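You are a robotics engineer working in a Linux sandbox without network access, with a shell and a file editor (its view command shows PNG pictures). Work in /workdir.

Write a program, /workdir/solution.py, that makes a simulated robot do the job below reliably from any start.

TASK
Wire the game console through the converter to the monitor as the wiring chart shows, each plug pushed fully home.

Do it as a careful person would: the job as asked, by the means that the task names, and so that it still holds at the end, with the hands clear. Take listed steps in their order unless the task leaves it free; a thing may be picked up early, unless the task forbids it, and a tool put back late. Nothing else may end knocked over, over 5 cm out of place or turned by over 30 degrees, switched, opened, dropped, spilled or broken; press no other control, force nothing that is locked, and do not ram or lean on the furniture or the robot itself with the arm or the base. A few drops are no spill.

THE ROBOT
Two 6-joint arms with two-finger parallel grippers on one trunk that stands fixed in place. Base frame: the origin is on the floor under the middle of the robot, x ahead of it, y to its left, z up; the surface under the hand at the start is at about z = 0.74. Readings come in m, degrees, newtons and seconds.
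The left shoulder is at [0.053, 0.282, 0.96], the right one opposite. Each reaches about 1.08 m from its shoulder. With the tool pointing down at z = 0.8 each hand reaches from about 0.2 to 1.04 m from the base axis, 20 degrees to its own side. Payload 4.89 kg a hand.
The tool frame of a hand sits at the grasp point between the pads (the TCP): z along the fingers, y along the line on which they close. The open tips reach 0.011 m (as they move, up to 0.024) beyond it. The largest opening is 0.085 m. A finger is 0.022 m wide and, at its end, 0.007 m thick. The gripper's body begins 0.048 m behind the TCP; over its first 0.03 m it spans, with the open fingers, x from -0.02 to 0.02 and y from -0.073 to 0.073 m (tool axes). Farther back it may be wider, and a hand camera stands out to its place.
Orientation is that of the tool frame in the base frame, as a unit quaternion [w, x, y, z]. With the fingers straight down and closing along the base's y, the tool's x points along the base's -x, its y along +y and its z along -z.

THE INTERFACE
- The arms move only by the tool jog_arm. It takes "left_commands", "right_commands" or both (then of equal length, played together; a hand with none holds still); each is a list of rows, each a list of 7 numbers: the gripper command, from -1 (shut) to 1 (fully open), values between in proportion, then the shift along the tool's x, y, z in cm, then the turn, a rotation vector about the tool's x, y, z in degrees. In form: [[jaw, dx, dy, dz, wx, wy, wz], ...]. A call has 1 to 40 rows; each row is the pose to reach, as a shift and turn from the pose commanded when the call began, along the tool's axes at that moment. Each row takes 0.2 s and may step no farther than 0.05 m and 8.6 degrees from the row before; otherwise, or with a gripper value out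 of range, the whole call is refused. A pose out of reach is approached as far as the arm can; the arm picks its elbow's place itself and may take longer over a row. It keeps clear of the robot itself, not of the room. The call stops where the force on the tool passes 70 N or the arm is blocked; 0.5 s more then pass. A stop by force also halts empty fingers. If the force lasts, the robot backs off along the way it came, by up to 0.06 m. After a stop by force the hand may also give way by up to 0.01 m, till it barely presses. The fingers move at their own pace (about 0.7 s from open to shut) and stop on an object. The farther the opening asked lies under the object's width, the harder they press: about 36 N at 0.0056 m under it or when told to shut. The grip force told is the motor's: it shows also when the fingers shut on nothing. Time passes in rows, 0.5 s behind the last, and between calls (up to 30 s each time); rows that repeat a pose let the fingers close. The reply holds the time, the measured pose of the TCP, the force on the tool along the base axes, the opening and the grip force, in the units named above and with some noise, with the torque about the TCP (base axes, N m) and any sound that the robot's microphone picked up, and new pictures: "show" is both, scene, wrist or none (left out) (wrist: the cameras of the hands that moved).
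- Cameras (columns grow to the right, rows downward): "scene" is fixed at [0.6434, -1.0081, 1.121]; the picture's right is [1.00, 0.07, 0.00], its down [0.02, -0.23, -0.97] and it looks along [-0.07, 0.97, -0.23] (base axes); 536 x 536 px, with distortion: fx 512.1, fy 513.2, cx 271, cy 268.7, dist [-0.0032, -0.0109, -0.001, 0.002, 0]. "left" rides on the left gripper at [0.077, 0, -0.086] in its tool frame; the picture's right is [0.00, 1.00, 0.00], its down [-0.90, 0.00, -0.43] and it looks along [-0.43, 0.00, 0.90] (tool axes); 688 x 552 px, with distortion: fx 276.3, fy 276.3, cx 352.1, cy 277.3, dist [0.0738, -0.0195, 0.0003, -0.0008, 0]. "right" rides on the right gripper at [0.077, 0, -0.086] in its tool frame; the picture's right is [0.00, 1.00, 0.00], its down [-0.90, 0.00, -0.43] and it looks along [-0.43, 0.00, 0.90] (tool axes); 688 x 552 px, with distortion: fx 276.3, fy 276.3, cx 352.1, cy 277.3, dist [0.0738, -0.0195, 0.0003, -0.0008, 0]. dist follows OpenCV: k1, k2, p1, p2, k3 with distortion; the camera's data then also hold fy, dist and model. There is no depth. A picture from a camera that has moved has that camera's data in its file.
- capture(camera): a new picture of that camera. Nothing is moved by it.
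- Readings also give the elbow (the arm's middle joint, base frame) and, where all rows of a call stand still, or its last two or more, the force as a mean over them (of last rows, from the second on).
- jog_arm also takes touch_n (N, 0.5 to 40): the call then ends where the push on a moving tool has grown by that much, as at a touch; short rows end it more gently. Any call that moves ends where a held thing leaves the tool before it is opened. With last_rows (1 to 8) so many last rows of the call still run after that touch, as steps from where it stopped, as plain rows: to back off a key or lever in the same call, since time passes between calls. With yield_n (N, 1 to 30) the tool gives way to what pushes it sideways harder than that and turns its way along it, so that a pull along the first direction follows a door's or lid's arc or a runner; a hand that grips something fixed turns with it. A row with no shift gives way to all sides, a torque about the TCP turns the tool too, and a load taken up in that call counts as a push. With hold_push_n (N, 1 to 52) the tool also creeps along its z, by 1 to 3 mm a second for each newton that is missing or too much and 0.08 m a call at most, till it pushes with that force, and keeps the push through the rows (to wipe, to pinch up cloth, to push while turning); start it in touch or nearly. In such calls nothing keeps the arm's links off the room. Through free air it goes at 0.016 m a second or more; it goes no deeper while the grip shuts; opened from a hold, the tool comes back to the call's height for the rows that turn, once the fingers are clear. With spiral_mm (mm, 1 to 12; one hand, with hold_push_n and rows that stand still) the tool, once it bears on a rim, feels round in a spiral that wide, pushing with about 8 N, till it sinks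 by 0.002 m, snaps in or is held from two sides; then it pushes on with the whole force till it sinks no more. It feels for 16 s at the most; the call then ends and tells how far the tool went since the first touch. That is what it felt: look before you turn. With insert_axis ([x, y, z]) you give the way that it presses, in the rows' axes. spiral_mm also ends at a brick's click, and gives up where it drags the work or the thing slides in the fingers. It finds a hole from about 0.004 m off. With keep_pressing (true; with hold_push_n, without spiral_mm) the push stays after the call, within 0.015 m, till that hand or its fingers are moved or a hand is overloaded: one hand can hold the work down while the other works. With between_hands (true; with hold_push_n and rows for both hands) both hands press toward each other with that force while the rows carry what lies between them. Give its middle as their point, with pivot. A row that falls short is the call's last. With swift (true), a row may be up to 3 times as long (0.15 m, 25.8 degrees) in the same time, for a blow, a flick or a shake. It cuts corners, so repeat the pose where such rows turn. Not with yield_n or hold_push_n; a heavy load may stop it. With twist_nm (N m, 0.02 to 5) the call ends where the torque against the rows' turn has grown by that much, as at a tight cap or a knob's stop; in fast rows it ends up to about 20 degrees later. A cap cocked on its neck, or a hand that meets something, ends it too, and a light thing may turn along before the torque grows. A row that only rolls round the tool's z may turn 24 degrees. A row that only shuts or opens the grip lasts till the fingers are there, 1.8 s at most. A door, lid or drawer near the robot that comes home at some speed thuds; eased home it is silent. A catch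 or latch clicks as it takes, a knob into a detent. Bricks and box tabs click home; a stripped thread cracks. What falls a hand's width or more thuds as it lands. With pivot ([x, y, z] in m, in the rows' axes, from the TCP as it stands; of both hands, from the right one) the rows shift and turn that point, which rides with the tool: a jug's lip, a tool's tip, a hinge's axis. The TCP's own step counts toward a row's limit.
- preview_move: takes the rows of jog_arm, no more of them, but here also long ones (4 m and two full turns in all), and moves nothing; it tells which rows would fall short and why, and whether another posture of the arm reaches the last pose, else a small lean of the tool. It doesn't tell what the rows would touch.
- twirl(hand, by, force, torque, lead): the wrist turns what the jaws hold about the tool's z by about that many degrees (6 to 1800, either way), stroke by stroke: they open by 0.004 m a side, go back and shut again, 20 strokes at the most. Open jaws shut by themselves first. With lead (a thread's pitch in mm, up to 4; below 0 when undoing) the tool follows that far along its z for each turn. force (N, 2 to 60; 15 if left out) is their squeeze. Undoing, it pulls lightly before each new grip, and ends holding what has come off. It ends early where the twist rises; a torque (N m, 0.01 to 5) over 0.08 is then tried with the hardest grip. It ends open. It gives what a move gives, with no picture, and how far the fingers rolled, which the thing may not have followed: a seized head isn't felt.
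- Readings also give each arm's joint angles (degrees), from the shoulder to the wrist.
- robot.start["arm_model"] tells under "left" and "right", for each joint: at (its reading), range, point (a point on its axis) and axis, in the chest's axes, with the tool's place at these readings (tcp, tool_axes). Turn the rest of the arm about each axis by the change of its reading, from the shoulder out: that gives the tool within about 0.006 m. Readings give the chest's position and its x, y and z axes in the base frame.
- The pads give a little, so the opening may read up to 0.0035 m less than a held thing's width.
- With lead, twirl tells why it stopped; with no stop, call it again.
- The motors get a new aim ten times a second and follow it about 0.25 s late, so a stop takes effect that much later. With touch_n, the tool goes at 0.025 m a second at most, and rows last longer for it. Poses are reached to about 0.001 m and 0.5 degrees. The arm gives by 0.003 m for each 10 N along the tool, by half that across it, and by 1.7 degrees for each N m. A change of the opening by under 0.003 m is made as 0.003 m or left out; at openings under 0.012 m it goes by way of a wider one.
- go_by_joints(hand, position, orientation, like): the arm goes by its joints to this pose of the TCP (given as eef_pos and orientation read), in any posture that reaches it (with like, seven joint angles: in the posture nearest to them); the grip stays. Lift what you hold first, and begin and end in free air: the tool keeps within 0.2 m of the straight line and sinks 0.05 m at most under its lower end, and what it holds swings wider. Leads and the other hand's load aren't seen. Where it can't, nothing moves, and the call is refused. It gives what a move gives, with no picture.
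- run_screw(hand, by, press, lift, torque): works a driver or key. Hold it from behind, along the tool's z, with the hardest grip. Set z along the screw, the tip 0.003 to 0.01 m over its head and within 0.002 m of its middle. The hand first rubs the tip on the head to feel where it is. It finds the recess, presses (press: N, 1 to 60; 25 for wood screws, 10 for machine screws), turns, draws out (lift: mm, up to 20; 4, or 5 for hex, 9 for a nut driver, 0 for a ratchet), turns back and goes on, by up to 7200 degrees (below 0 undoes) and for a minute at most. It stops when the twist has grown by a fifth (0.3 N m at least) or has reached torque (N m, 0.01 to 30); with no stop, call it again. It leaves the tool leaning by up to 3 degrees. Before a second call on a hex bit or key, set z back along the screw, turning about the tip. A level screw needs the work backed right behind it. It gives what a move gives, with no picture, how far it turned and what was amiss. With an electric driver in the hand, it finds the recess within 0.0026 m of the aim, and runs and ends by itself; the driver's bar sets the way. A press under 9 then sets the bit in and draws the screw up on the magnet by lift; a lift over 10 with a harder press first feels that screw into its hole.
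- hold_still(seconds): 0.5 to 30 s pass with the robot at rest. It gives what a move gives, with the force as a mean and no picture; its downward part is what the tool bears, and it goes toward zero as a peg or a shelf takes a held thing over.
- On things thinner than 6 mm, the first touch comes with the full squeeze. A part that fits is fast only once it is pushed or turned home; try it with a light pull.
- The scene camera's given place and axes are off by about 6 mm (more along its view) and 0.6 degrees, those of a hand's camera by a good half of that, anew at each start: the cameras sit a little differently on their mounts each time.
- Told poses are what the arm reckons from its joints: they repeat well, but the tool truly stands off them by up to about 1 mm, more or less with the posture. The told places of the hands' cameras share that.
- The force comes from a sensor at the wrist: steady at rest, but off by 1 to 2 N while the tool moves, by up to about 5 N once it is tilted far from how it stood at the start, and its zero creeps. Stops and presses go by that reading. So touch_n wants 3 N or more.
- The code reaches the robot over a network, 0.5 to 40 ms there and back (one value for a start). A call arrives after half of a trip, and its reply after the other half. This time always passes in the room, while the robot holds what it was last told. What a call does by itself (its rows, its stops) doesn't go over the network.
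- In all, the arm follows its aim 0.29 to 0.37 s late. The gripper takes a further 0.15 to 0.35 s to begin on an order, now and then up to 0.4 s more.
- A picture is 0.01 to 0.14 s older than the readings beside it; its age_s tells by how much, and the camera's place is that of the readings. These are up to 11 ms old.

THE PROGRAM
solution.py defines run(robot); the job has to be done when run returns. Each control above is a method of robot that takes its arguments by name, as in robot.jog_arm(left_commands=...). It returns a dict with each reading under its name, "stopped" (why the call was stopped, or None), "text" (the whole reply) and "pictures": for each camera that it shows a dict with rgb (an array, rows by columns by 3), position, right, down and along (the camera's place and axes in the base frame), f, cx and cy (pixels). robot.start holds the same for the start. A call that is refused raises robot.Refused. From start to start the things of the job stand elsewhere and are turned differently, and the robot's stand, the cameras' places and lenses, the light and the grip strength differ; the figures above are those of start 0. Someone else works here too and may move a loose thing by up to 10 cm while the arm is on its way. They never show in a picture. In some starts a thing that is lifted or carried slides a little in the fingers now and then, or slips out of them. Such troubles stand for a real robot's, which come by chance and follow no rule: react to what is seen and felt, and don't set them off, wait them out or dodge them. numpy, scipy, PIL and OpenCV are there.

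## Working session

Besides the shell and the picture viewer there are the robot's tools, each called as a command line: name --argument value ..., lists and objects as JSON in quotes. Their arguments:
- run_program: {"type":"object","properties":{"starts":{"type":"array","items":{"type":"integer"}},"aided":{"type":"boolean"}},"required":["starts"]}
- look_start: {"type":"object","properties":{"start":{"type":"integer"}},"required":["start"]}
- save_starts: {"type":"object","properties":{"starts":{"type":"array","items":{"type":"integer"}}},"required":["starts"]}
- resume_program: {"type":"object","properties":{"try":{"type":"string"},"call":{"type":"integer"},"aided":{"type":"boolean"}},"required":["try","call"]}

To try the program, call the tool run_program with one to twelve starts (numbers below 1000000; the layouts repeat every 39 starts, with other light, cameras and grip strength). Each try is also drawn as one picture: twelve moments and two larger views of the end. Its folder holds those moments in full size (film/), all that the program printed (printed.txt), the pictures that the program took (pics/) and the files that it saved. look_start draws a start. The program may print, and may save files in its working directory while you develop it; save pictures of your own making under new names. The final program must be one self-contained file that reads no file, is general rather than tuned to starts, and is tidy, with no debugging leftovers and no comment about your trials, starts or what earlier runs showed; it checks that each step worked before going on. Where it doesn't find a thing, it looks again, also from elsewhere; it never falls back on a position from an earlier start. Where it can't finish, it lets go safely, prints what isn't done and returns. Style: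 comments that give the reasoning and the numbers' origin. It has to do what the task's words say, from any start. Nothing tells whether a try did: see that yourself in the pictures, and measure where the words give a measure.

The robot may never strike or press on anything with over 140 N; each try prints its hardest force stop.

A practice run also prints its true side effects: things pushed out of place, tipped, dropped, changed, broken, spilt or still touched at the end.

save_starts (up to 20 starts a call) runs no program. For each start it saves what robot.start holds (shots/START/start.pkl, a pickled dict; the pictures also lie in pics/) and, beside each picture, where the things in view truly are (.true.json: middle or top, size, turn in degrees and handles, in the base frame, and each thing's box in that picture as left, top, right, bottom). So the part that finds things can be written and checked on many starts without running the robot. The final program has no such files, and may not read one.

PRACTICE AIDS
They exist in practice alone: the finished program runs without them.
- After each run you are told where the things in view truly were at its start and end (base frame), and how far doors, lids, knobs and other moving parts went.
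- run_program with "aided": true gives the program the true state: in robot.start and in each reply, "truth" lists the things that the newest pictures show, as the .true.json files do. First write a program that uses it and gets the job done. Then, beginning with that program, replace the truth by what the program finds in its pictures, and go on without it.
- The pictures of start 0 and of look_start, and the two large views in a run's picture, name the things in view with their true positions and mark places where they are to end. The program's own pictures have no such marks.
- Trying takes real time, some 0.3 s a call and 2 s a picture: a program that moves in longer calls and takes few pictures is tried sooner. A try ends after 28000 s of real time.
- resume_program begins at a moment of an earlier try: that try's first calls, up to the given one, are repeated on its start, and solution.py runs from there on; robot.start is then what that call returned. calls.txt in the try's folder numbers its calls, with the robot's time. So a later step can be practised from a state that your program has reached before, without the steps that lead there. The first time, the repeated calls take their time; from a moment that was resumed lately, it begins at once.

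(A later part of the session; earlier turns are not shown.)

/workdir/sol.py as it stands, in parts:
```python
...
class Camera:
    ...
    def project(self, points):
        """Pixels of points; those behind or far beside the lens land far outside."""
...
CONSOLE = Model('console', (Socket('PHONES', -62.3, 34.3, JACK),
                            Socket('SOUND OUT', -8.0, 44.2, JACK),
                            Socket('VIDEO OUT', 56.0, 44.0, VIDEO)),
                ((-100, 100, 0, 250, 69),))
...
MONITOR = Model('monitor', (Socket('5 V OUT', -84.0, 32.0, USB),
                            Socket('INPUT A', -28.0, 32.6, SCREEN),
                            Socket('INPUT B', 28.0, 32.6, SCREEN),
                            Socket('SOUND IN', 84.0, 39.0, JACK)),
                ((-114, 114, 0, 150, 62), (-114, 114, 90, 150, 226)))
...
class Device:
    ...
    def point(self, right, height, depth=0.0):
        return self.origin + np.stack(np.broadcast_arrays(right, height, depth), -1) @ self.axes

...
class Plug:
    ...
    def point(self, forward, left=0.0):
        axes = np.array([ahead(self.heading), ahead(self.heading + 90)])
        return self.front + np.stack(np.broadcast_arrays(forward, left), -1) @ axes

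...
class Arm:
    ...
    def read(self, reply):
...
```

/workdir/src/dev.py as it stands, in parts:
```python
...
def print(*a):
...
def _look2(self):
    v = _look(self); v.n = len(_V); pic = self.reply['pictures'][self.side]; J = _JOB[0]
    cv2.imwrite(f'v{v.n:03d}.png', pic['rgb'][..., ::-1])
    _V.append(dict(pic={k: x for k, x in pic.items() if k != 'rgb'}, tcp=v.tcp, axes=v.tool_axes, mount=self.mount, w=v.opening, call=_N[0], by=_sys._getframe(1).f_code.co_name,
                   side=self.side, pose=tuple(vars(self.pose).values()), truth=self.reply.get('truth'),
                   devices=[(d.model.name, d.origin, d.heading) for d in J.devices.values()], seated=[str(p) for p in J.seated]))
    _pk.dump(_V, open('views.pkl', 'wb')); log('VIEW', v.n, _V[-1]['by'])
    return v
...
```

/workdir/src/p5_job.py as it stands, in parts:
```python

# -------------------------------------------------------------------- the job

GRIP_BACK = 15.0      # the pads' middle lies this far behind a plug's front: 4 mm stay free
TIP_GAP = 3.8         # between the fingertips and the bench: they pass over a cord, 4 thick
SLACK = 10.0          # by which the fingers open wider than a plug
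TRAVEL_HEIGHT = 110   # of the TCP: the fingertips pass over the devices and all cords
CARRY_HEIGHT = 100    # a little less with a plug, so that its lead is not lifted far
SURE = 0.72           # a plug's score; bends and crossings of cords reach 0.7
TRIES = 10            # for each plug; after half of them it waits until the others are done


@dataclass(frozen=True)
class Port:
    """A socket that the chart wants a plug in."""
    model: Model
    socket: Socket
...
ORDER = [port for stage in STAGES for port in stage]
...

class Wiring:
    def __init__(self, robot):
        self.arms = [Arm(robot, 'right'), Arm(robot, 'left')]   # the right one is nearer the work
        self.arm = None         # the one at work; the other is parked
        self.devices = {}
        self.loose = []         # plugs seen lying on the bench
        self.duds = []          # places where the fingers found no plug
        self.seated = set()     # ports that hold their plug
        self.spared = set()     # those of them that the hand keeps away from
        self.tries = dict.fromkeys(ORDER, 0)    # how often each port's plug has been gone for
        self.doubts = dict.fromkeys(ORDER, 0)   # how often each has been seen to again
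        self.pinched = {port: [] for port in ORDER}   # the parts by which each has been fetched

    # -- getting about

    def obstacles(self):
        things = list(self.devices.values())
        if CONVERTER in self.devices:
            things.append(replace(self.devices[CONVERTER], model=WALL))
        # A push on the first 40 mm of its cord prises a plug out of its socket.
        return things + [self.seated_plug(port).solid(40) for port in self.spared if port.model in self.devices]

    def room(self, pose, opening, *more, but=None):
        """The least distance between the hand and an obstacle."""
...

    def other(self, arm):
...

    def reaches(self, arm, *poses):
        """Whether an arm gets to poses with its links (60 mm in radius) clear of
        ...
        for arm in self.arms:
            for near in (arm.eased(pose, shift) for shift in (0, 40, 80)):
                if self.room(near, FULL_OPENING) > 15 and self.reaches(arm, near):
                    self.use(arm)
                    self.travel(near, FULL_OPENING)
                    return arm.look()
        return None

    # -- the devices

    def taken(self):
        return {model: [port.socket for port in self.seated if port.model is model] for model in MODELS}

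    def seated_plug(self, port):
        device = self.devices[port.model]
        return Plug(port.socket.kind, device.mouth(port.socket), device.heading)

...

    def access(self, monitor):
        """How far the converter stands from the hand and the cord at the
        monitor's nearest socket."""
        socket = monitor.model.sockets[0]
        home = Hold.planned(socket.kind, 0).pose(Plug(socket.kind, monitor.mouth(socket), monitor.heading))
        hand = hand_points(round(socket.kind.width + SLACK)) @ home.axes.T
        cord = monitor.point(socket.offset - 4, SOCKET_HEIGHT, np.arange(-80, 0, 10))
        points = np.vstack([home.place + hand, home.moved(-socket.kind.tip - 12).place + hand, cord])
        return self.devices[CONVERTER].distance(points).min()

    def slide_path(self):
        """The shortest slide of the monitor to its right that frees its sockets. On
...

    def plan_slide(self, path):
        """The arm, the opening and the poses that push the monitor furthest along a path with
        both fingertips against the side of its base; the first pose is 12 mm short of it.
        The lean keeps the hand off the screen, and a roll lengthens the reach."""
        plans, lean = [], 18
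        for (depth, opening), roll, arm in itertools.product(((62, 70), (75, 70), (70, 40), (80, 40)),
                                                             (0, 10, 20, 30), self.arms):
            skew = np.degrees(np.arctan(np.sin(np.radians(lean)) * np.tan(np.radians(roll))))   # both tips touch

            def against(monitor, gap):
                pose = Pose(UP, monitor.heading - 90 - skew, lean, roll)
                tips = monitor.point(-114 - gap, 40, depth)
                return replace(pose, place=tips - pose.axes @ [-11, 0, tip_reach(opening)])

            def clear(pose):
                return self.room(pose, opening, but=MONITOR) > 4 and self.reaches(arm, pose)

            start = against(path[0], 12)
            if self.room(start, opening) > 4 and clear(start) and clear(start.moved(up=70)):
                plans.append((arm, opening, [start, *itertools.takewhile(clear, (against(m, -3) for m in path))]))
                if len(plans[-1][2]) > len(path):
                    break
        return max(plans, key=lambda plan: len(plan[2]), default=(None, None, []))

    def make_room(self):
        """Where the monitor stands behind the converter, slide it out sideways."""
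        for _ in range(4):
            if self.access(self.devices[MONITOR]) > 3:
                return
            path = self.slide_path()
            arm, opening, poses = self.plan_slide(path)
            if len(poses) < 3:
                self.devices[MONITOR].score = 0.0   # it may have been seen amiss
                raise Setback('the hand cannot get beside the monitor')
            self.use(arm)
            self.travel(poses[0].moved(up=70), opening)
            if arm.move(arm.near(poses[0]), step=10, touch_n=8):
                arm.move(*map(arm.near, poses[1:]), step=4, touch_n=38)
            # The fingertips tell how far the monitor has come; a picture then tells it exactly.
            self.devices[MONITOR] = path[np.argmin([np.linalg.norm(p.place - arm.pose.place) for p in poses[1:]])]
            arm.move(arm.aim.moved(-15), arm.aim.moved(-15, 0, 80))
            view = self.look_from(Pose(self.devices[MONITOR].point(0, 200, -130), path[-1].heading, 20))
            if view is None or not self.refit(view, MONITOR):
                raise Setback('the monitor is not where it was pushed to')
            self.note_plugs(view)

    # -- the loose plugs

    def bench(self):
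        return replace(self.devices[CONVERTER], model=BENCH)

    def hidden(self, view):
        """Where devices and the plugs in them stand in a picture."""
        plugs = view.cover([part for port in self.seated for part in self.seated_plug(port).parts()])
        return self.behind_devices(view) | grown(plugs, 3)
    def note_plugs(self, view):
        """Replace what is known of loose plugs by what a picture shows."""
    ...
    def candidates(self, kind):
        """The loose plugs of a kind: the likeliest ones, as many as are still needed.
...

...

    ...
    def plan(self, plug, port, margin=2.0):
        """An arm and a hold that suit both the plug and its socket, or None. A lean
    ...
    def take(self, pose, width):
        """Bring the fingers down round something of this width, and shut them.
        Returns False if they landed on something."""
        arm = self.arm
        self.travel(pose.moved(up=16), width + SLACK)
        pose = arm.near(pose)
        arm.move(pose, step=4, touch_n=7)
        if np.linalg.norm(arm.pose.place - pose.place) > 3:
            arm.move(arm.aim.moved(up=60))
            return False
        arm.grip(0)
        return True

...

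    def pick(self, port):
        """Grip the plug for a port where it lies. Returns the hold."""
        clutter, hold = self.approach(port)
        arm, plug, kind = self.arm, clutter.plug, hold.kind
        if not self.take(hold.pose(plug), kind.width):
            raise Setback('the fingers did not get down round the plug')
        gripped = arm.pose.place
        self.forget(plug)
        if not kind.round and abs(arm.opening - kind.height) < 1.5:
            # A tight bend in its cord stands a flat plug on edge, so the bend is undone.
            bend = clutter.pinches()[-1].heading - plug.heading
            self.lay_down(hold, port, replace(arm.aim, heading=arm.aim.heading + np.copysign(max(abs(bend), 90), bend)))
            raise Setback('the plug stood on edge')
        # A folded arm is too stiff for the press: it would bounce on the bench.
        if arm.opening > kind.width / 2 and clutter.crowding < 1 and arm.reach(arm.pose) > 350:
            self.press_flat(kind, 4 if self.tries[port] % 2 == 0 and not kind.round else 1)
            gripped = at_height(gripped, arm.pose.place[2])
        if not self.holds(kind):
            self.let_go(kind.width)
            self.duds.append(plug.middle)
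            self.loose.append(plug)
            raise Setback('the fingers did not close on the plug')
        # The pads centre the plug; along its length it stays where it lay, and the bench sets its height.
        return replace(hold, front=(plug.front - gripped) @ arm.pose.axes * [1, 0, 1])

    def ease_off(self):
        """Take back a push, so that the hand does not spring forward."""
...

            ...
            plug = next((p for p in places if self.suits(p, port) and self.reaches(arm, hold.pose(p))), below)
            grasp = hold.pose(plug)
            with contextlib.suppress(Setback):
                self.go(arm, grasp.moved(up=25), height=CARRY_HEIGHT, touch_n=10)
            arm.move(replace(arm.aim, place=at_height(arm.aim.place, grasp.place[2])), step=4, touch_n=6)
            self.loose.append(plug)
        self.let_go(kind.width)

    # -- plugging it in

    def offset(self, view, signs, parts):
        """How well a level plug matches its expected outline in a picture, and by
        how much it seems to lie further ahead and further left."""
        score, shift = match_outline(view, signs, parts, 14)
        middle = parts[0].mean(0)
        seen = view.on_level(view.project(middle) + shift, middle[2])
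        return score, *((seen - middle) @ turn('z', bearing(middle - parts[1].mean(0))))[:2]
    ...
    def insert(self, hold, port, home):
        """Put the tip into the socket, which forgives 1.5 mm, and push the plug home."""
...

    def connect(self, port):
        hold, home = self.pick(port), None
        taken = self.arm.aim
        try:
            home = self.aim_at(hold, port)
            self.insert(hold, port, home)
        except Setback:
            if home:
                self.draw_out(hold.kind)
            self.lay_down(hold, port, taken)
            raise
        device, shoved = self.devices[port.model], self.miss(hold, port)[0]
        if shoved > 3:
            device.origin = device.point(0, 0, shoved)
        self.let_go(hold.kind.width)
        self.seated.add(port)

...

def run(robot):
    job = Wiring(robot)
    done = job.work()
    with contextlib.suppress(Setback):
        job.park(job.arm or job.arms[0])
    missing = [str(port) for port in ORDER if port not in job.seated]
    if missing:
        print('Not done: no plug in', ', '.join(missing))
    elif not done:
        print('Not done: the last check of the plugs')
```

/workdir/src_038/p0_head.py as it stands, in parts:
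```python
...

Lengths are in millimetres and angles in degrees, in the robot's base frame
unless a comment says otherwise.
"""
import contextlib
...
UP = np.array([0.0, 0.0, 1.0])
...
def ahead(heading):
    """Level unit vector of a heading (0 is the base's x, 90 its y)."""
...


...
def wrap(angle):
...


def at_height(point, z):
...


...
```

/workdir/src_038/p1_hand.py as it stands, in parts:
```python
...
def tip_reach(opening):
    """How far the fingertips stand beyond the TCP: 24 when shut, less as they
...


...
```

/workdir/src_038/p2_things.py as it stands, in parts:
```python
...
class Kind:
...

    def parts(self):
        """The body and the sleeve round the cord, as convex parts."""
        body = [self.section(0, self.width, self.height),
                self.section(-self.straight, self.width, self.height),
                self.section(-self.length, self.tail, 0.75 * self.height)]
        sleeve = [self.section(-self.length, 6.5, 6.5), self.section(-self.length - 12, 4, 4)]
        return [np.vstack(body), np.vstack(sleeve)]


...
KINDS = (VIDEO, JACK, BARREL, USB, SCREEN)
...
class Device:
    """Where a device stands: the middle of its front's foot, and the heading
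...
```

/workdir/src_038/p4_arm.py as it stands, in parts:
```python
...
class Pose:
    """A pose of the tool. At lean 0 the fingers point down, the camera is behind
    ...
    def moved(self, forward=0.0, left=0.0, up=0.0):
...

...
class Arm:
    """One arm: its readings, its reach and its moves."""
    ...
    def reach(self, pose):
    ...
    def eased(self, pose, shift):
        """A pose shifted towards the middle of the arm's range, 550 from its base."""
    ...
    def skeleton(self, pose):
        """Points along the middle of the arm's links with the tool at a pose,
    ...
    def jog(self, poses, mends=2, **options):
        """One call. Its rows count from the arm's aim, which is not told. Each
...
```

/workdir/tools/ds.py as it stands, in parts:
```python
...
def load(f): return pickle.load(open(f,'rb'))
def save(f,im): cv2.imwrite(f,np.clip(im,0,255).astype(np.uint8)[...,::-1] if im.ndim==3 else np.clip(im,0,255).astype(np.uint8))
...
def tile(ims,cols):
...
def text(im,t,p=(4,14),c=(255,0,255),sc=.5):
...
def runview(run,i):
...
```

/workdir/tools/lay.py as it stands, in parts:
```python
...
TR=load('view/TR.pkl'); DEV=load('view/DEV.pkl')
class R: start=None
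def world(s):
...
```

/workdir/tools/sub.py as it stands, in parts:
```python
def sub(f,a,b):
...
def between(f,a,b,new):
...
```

View /workdir/view/a.png

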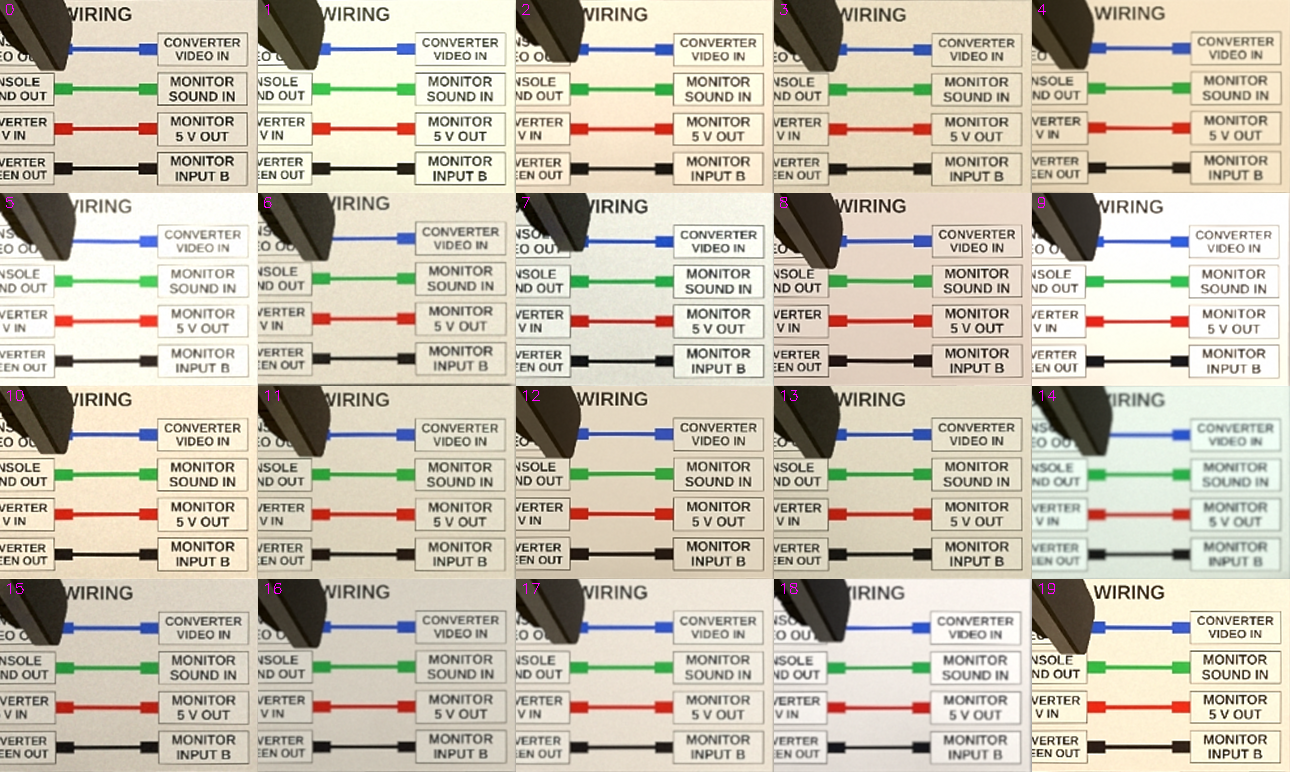

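View /workdir/view/b.png

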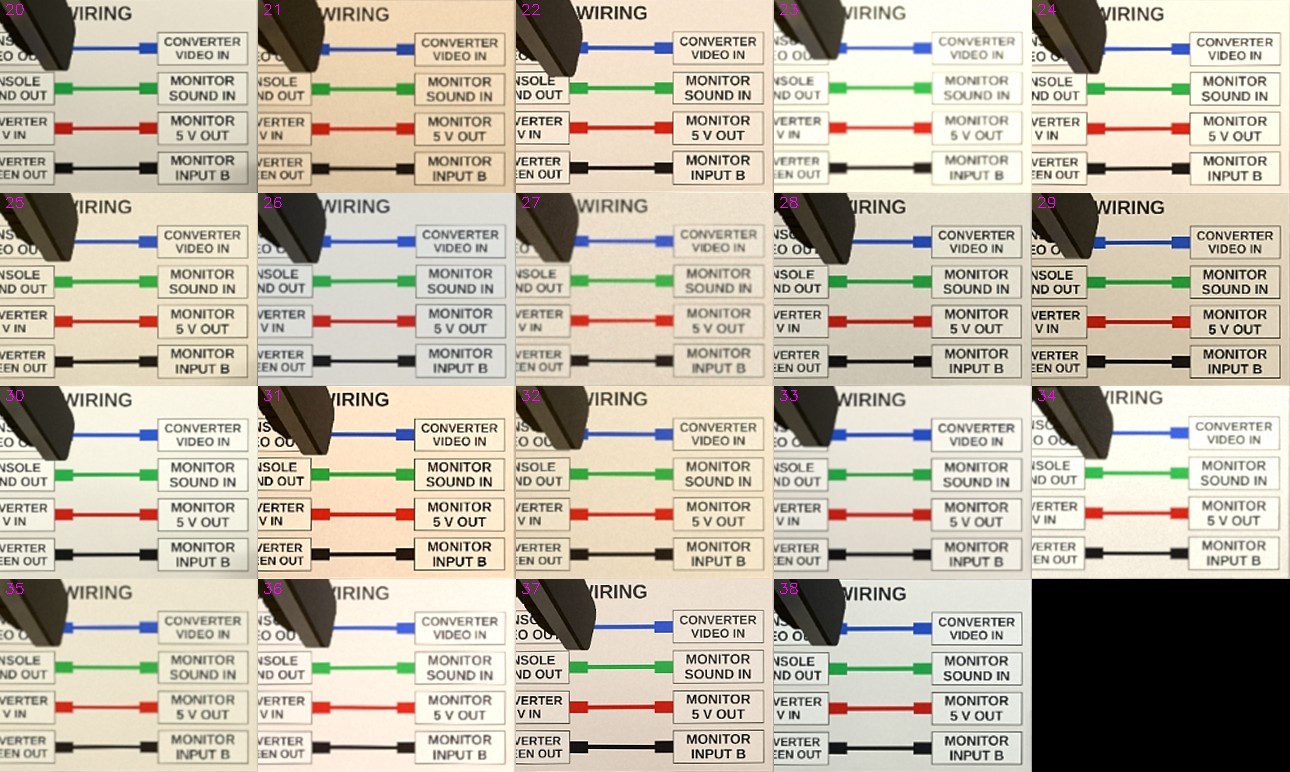

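```bash
cd /workdir; cat > tools/fronts.py <<'EOF'
import sys; sys.path.insert(0,'/workdir/tools')
from ds import *
best=load('/workdir/view/chartviews.pkl'); ims=[]
for s in range(39):
    run=best[s][0]; V=load(f'/workdir/runs/{run}/views.pkl')
    idx=[i for i,d in enumerate(V) if d['by']=='look_from' and abs(d['pose'][2]-10)<2 and d['pose'][0][2]<880][-3:]
    row=[]
    for i,m in ((idx[0],CONSOLE),(idx[2],MONITOR)):
        v=runview(run,i); c=v.devices[m]; w=100 if m is CONSOLE else 112
        r,h=np.meshgrid(np.arange(-w,w,0.85),np.arange(60,18,-0.85))
        px=v.project(c.point(r,h,0)).astype(np.float32)
        im=cv2.remap(v.rgb.astype(np.float32),px[...,0],px[...,1],cv2.INTER_CUBIC); row.append(im*170/np.median(im))
    ims.append(text(np.pad(np.hstack(row),((0,4),(0,6),(0,0))),s))
save('/workdir/view/a.png',tile(ims,3))
EOF
python tools/fronts.py
```

```text
(no output)
```

View /workdir/view/a.png

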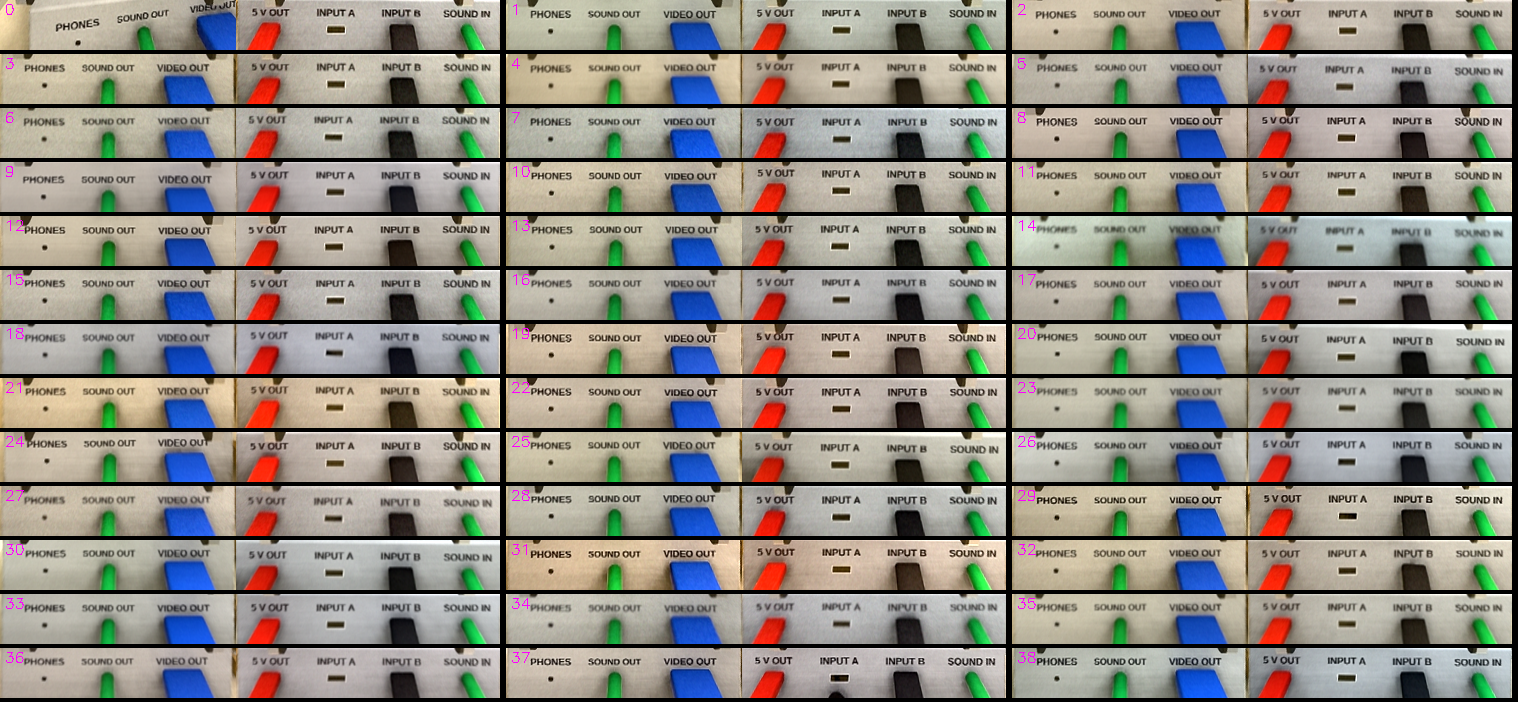

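```bash
cd /workdir; cp -r src src_039; cat src/p1_hand.py; awk 'length>120{print FILENAME": "FNR": "length}' src/p*.py; python -m pyflakes sol.py 2>&1 | head; wc sol.py
```

```text
# ------------------------------------------------- the gripper and its camera

FULL_OPENING = 85.0


def tip_reach(opening):
    """How far the fingertips stand beyond the TCP: 24 when shut, less as they
    swing out on links of 57.15 that are upright at an opening of 9.8."""
    return 24.0 - 57.15 + np.sqrt(57.15 ** 2 - (opening / 2 - 4.9) ** 2)


def gripper_parts(opening):
    """The gripper as convex parts, each an array of corners in the tool frame."""
    half, tip = opening / 2, tip_reach(opening)
    inner = np.array([half + 7.8, tip - 47.5])   # the finger's two hinges
    outer = inner + [17.9, -6.5]
    swing = np.radians(41.1) - np.arcsin((half - 4.9) / 57.15)
    elbow = [30.6 + 31.7 * np.cos(swing - 0.12), -86.6 + 31.7 * np.sin(swing - 0.12)]
    ring = np.array([ahead(a)[:2] for a in range(0, 360, 45)])

    def link(a, b, radius):
        return np.vstack([a + radius * ring, b + radius * ring])

    def slab(y0, y1, z0, z1):
        return lattice([y0, y1], [z0, z1])

    side = [(slab(half, half + 7.5, tip - 37.5, tip), 11),         # pad
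            (slab(half + 7, half + 14, tip - 45, tip - 7), 7.5),   # finger's back
            (link(inner, outer, 8), 9),
            (link([12.7, -80], inner, 7.5), 17.5),
            (link(elbow, outer, 8), 13.5),
            (slab(0, 15, -90, -49), 11.5),                         # palm
            (np.array([[0, -55], [15, -56], [38, -72], [38, -90], [0, -90]]), 19)]
    return [np.array([[x, sign * y, z] for y, z in outline for x in (-depth, depth)], float)
            for outline, depth in side for sign in (1, -1)]


class Camera:
    """A lens at a place; its axes are the picture's right, down and along."""

    def __init__(self, picture, place, axes):
        self.place, self.axes = place, axes
        self.matrix = np.array([[picture['f'], 0, picture['cx']],
                                [0, picture.get('fy', picture['f']), picture['cy']],
                                [0, 0, 1]])
        self.distortion = np.array(picture.get('dist', np.zeros(5)), float)
        self.shape = picture['rgb'].shape[:2]

    def project(self, points):
        """Pixels of points; those behind or far beside the lens land far outside."""
        seen = (points - self.place) @ self.axes
        depth = np.maximum(seen[..., 2], 1.0)
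        x, y = seen[..., 0] / depth, seen[..., 1] / depth
        k1, k2, p1, p2, k3 = self.distortion
        r2 = np.minimum(x * x + y * y, 3.0)   # the polynomial holds to the corners only
        gain = 1 + r2 * (k1 + r2 * (k2 + r2 * k3))
        u = x * gain + 2 * p1 * x * y + p2 * (r2 + 2 * x * x)
        v = y * gain + 2 * p2 * x * y + p1 * (r2 + 2 * y * y)
        return np.stack([u, v], -1) * np.diag(self.matrix)[:2] + self.matrix[:2, 2]

    def frames(self, points):
        pixels = self.project(points)
        return ((pixels >= 0) & (pixels < self.shape[::-1])).all()

    def rays(self, pixels):
        flat = cv2.undistortPoints(np.asarray(pixels, float).reshape(-1, 1, 2),
                                   self.matrix, self.distortion).reshape(-1, 2)
        return np.c_[flat, np.ones(len(flat))] @ self.axes.T

    def all_rays(self):
        return self.rays(lattice(*map(np.arange, self.shape))[:, ::-1]).astype(np.float32)

    def on_level(self, pixel, z):
        """Where the ray of a pixel meets the level plane at height z."""
        ray = self.rays(pixel)[0]
        return self.place + ray * (z - self.place[2]) / min(ray[2], -1e-3)

    def resample(self, image, points):
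        """The picture's values at a two-dimensional grid of points."""
        pixels = np.clip(self.project(points), -9, 9999).astype(np.float32)
        return cv2.remap(image, pixels, None, cv2.INTER_LINEAR)

    def cover(self, parts):
        """Mask of the pixels that small convex parts cover."""
        mask = np.zeros(self.shape, np.uint8)
        for corners in parts:
            pixels = np.clip(self.project(corners), -4000, 4000).astype(np.int32)
            cv2.fillConvexPoly(mask, cv2.convexHull(pixels), 1)
        return mask > 0


# Straight edges of the open gripper's outline as its camera sees it (tool frame,
# side of positive y): the pad's end, its lower and its far edge, and two
# edges of the palm. The background lies to the right of each as it runs.
OUTLINE = np.array([[[11.0, 48.0, 7.2], [11.0, 43.0, 7.2]],
                    [[7.0, 42.45, 10.15], [-6.0, 42.45, 10.15]],
                    [[-10.65, 42.5, 5.0], [-10.65, 42.5, -22.0]],
                    [[11.0, 13.5, -49.35], [11.0, 8.5, -49.35]],
                    [[10.95, 6.3, -49.72], [10.86, 1.3, -51.02]]])
MOUNT_PLACE = np.array([76.8, 0.0, -86.2])   # the camera's nominal place and axes
MOUNT_AXES = turn('zy', [90, -25.48])


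def calibrate_mount(pictures):
    """The camera's true place and axes in the tool frame, from pictures with
    the fingers open. The told ones are off by some 3 mm, twice what a socket
    forgives; the gripper's own outline fixes them to a few tenths."""
    points, tangents = [], []
    for (start, end), count in zip(OUTLINE, (5, 8, 14, 8, 8)):
        for mirror in (np.array([1, 1, 1]), np.array([1, -1, 1])):
            steps = (np.arange(count)[:, None] + 0.5) / count
            points.append((start + steps * (end - start)) * mirror)
            tangents.append(np.tile((end - start) * mirror * mirror[1], (count, 1)))
    points, tangents = np.vstack(points), np.vstack(tangents)

    def mounted(error):
        twist = Rotation.from_rotvec(error[3:6], degrees=True).as_matrix()
        return Camera(pictures[0], MOUNT_PLACE + error[:3], MOUNT_AXES @ twist)

    camera = mounted(np.zeros(6))
    along = camera.project(points + 0.01 * tangents) - camera.project(points)
    outward = along[:, ::-1] * [-1, 1] / np.linalg.norm(along, axis=1)[:, None]
    greys = [ndimage.gaussian_filter(p['rgb'].mean(2), 0.7) for p in pictures]

    # First the shift with the best dark-to-bright step all round the outline.
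    shifts = lattice(np.arange(-8, 8.1, 0.8), np.arange(-6.4, 6.5, 0.8), np.arange(-11, 11.1, 1.0))
    pixels = camera.project(points - shifts[:, None])
    contrast = 0
    for grey in greys:
        soft = ndimage.gaussian_filter(np.sqrt(grey), 1.2)
        step = sample(soft, pixels + 3 * outward) - sample(soft, pixels - 3 * outward)
        contrast = contrast + np.clip(step, -1, 3).sum(1)
    error = np.r_[shifts[np.argmax(contrast)], np.zeros(4)]

    # Then all six freedoms, and a seventh for blur that fattens the outline.
    spread = np.array([2.4, 1.8, 3.5, 0.22, 0.22, 0.22, 0.2])
    for reach in (5.0, 3.5, 2.0):
        pixels = mounted(error).project(points)
        offsets = np.arange(-reach, reach + 0.01, 0.25)
        lines = pixels[:, None] + offsets[:, None] * outward[:, None]
        edges, weights = [], []
        for grey in greys:
            slope = sample(grey, lines + outward[:, None]) - sample(grey, lines - outward[:, None])
            peak, height = slope.argmax(1), slope.max(1)
            crest = np.maximum(slope - height[:, None] / 2, 0) * (abs(offsets - offsets[peak, None]) < 2)
            edges.append(pixels + outward * (crest @ offsets / (crest.sum(1) + 1e-9))[:, None])
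            weights.append((height > 18) & (peak > 0) & (peak < len(offsets) - 1))
        edges, weights = np.array(edges), np.array(weights) / (0.2 * np.sqrt(len(greys)))

        def misfit(trial):
            gaps = ((edges - mounted(trial).project(points)) * outward).sum(-1) - trial[6]
            return np.r_[(tempered(gaps, 0.5) * weights).ravel(), trial / spread]

        error = optimize.least_squares(misfit, error).x
    camera = mounted(error)
    return camera.place, camera.axes


class View(Camera):
    """A picture of a hand camera, placed by the tool's pose and the mount."""

    def __init__(self, picture, tcp, tool_axes, mount, opening):
        super().__init__(picture, tcp + tool_axes @ mount[0], tool_axes @ mount[1])
        self.tcp, self.tool_axes, self.opening = tcp, tool_axes, opening
        self.rgb = picture['rgb'].astype(np.float32)
        own = self.cover([tcp + part @ tool_axes.T for part in gripper_parts(opening)])
        self.clear = ~grown(own, 3)   # where the hand is not in the way
        self.colours = lead_colours(self.rgb, self.clear)
src/p4_arm.py: 100: 122
src/p5_job.py: 496: 125
src/p5_job.py: 524: 125
src/p5_job.py: 588: 127
src/p5_job.py: 668: 122
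src/p5_job.py: 744: 127
python3.13: No module named pyflakes
 1788 11018 90840 sol.py
```

```bash
cd /workdir; python - <<'EOF'
import ast,re,collections
src=open('sol.py').read(); t=ast.parse(src)
words=collections.Counter(re.findall(r'[A-Za-z_]\w*',src))
names=set()
for n in ast.walk(t):
    if isinstance(n,(ast.FunctionDef,ast.ClassDef)): names.add(n.name)
    if isinstance(n,ast.Name) and isinstance(n.ctx,ast.Store): names.add(n.id)
    if isinstance(n,ast.alias): names.add(n.asname or n.name)
print('once:',[n for n in names if words[n]<2])
st=collections.Counter(); ld=collections.Counter()
for n in ast.walk(t):
    if isinstance(n,ast.Attribute): (st if isinstance(n.ctx,ast.Store) else ld)[n.attr]+=1
print('attrs never read:',[a for a in st if not ld[a]])
for f in ast.walk(t):
    if isinstance(f,ast.FunctionDef):
        loads={n.id for n in ast.walk(f) if isinstance(n,ast.Name) and isinstance(n.ctx,ast.Load)}
        stores={n.id for n in ast.walk(f) if isinstance(n,ast.Name) and isinstance(n.ctx,ast.Store)}|{a.arg for a in f.args.args}
        u=stores-loads-{'_','self','cls'}
        if u: print(f.name,u)
print('no docstring, long:',[(f.name,f.end_lineno-f.lineno) for f in ast.walk(t) if isinstance(f,(ast.FunctionDef,ast.ClassDef)) and not ast.get_docstring(f) and f.end_lineno-f.lineno>5])
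EOF
grep -n "view.opening\|view.tcp\|tool_axes" src/p[2-5]*.py; sed -n '100p' src/p4_arm.py; sed -n '496p;524p;588p;668p;744p' src/p5_job.py
```

```text
once: ['__str__', 'run']
attrs never read: ['tcp', 'tool_axes']
no docstring, long: [('Wiring', 729), ('run', 9), ('__init__', 6), ('__init__', 6), ('__init__', 18), ('read', 9), ('__init__', 17), ('__init__', 10), ('connect', 15)]
        return next((p for p in (self.eased(pose, shift) for shift in (0, 40, 80)) if self.skeleton(p) is not None), pose)
        neighbours = [other for kind in KINDS for other in self.candidates(kind) if other.score > SURE and other is not plug]
            for (number, arm), heading in itertools.product(enumerate(self.arms), pinch.heading + skew + np.array([0, 180])):
            plug = next((p for p in self.note_plugs(view) if p.kind is known.kind and abs(wrap(p.heading - known.heading)) < 25
            above = next((p for p in poses if self.room(p, kind.width) > 20 and self.reaches(arm, p)), taken.moved(up=70))
        arm.jog([arm.aim] * 5, mends=0, hold_push_n=12, spiral_mm=4, insert_axis=(ahead(home.heading) @ arm.aim.axes).tolist())
```

```bash
cd /workdir; python - <<'EOF'
import sys; sys.path.insert(0,'tools')
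from sub import *
s=open('src/p5_job.py').read()
def cut(a,b): 
    i=s.index(a); j=s.index(b,i) if b else len(s); return s[i:j]
head=s[:s.index('class Wiring:')].rstrip('\n')+'\n'
about=cut('    # -- getting about','    # -- the devices')
devices=cut('    # -- the devices','    def access(')
slide=cut('    def access(','    # -- the loose plugs')
loose=cut('    # -- the loose plugs','    # -- plugging it in')
rest=cut('    # -- plugging it in',None)
open('src/p5_job.py','w').write(head)
open('src/p6_place.py','w').write('''

# -------------------------------------------------------------- the workplace

class Workplace:
    """The arms and the devices: where these stand, and how the arms get about among them."""

    def __init__(self, robot):
        self.arms = [Arm(robot, 'right'), Arm(robot, 'left')]   # the right one is nearer the work
        self.arm = None         # the one at work; the other is parked
        self.devices = {}
        self.seated = set()     # ports that hold their plug
        self.spared = set()     # those of them that the hand keeps away from

'''+about+devices.rstrip('\n')+'\n')
open('src/p7_take.py','w').write('''

# ------------------------------------------------------------ handling the leads

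class Handling(Workplace):
    """The loose plugs: finding them, freeing them, taking them up and laying them down."""

    def __init__(self, robot):
        super().__init__(robot)
        self.loose = []         # plugs seen lying on the bench
        self.duds = []          # places where the fingers found no plug
        self.pinched = {port: [] for port in ORDER}   # the parts by which each plug has been fetched

'''+loose.rstrip('\n')+'\n')
open('src/p8_job.py','w').write('''

# -------------------------------------------------------------------- the job

class Wiring(Handling):
    """Puts each plug into its socket, and checks them all."""

    def __init__(self, robot):
        super().__init__(robot)
        self.tries = dict.fromkeys(ORDER, 0)    # how often each port's plug has been gone for
        self.doubts = dict.fromkeys(ORDER, 0)   # how often each has been seen to again

    # -- getting at the monitor's sockets

'''+slide+rest)
sub('p7_take.py','# ------------------------------------------------------------ handling the leads','# --------------------------------------------------------- handling the leads')
sub('p5_job.py','# -------------------------------------------------------------------- the job','# ----------------------------------------------- ports, holds and free places')
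# long lines and small things
sub('p4_arm.py','''        return next((p for p in (self.eased(pose, shift) for shift in (0, 40, 80)) if self.skeleton(p) is not None), pose)
''','''        eased = (self.eased(pose, shift) for shift in (0, 40, 80))
        return next((p for p in eased if self.skeleton(p) is not None), pose)
''')
sub('p7_take.py','''        neighbours = [other for kind in KINDS for other in self.candidates(kind) if other.score > SURE and other is not plug]
''','''        neighbours = [p for kind in KINDS for p in self.candidates(kind) if p.score > SURE and p is not plug]
''')
sub('p7_take.py','''            for (number, arm), heading in itertools.product(enumerate(self.arms), pinch.heading + skew + np.array([0, 180])):
''','''            headings = pinch.heading + skew + np.array([0, 180])
            for (number, arm), heading in itertools.product(enumerate(self.arms), headings):
''')
sub('p7_take.py','''            plug = next((p for p in self.note_plugs(view) if p.kind is known.kind and abs(wrap(p.heading - known.heading)) < 25
                         and np.linalg.norm(p.middle - known.middle) < 20), None)
''','''            plug = next(filter(known.resembles, self.note_plugs(view)), None)
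''')
sub('p2_things.py','''    def parts(self):
        return [self.front + part''','''    def resembles(self, other):
        """Whether two pictures show the same plug, near enough for the second to have seen it well."""
        return (other.kind is self.kind and abs(wrap(other.heading - self.heading)) < 25
                and np.linalg.norm(other.middle - self.middle) < 20)

    def parts(self):
        return [self.front + part''')
sub('p7_take.py','''            above = next((p for p in poses if self.room(p, kind.width) > 20 and self.reaches(arm, p)), taken.moved(up=70))
''','''            poses = (p for p in poses if self.room(p, kind.width) > 20 and self.reaches(arm, p))
            above = next(poses, taken.moved(up=70))
''')
sub('p8_job.py','''        arm = self.arm
        self.ease_off()
        arm.jog([arm.aim] * 5, mends=0, hold_push_n=12, spiral_mm=4, insert_axis=(ahead(home.heading) @ arm.aim.axes).tolist())
''','''        arm = self.arm
        self.ease_off()
        inward = ahead(home.heading) @ arm.aim.axes
        arm.jog([arm.aim] * 5, mends=0, hold_push_n=12, spiral_mm=4, insert_axis=inward.tolist())
''')
sub('p7_take.py','''    def pick(self, port):
        """Grip the plug for a port where it lies. Returns the hold."""
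''','''    def pick(self, port, regrip):
        """Grip the plug for a port where it lies, if allowed several times over. Returns the hold."""
''')
sub('p7_take.py','4 if self.tries[port] % 2 == 0 and not kind.round else 1','4 if regrip and not kind.round else 1')
sub('p8_job.py','''    def connect(self, port):
        hold, home = self.pick(port), None
        taken = self.arm.aim
''','''    def connect(self, port):
        """Take a port's plug and put it in. If that fails, the plug is laid back on the bench."""
        hold = self.pick(port, regrip=self.tries[port] % 2 == 0)   # each try differs from the one before
        taken, home = self.arm.aim, None
''')
between('p8_job.py','    def plan_slide(','    def make_room(','''    def slide_poses(self, path, arm, opening, depth, roll):
        """The poses that push the monitor along a path, as far as an arm can, with both fingertips
        against the side of its base at a depth behind the front. The first pose is 12 mm short
        of it. The lean keeps the hand off the screen, and a roll lengthens the reach."""
        lean = 18
        skew = np.degrees(np.arctan(np.sin(np.radians(lean)) * np.tan(np.radians(roll))))   # both tips touch

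        def against(monitor, gap):
            pose = Pose(UP, monitor.heading - 90 - skew, lean, roll)
            tips = monitor.point(-114 - gap, 40, depth)
            return replace(pose, place=tips - pose.axes @ [-11, 0, tip_reach(opening)])

        def clear(pose):
            return self.room(pose, opening, but=MONITOR) > 4 and self.reaches(arm, pose)

        start = against(path[0], 12)
        if self.room(start, opening) > 4 and clear(start) and clear(start.moved(up=70)):
            return [start, *itertools.takewhile(clear, (against(monitor, -3) for monitor in path))]
        return []

    def plan_slide(self, path):
        """The arm, the opening and the poses that push the monitor furthest along a path."""
        plans = []
        for (depth, opening), roll, arm in itertools.product(((62, 70), (75, 70), (70, 40), (80, 40)),
                                                             (0, 10, 20, 30), self.arms):
            poses = self.slide_poses(path, arm, opening, depth, roll)
            plans.append((arm, opening, poses))
            if len(poses) > len(path):
                break
        return max(plans, key=lambda plan: len(plan[2]))

''')
sub('p1_hand.py','''        self.tcp, self.tool_axes, self.opening = tcp, tool_axes, opening
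''','')
sub('dev.py',"tcp=v.tcp, axes=v.tool_axes, mount=self.mount, w=v.opening,","tcp=self.pose.place, axes=self.pose.axes, mount=self.mount, w=self.opening,")
sub('p0_head.py','''Lengths are in millimetres and angles in degrees, in the robot's base frame
unless a comment says otherwise.
''','''A hand camera finds each device by the sockets and labels on its front, and
each plug by its colour and outline. One at a time, a plug is freed from other
cords, gripped from above, carried to its socket, looked at together with it,
and pushed until it snaps in. A step that does not work raises a Setback: the
plug is laid down, and the work goes on from fresh pictures. At the end all
sockets are looked at once more.

Lengths are in millimetres and angles in degrees, in the robot's base frame
unless a comment says otherwise. The sizes of the gripper, the devices and the
plugs, and the forces at which things fit, tilt or slide, are measured values.
''')
sub('p8_job.py','''def run(robot):
    job''','''def run(robot):
    """Do the job, draw the hand back, and tell what is left undone."""
    job''')
EOF
cat build.sh; ./build.sh src/dev.py; python -c "import sol"; awk 'length>120{print FILENAME": "FNR": "length}' src/p*.py; python - <<'EOF'
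import sys; sys.path.insert(0,'/workdir/tools')
from lay import *
for s in (5,14,20,24,25,30):
    R.start=load(f'shots/{s}/start.pkl'); W,_=world(s)
    for t in TR[s]:
        if t['name']=='rig monitor':
            c=1000*np.array(t['centre']); hd=t['yaw']+90; W.devices[MONITOR]=Device(MONITOR,at_height(c-75*ahead(hd),740),hd)
    if MONITOR in W.devices:
        p=W.slide_path(); a,o,ps=W.plan_slide(p); print(s,len(p),a.side,o,len(ps))
EOF
```

```text
#!/bin/bash
# build.sh [dev-part]: concatenates the parts
cd /workdir; cat src/p[0-9]*.py > sol.py
if [ -n "$1" ]; then cat sol.py "$@" > solution.py; fi
14 26 left 40 27
24 9 left 40 10
30 14 right 70 15
```

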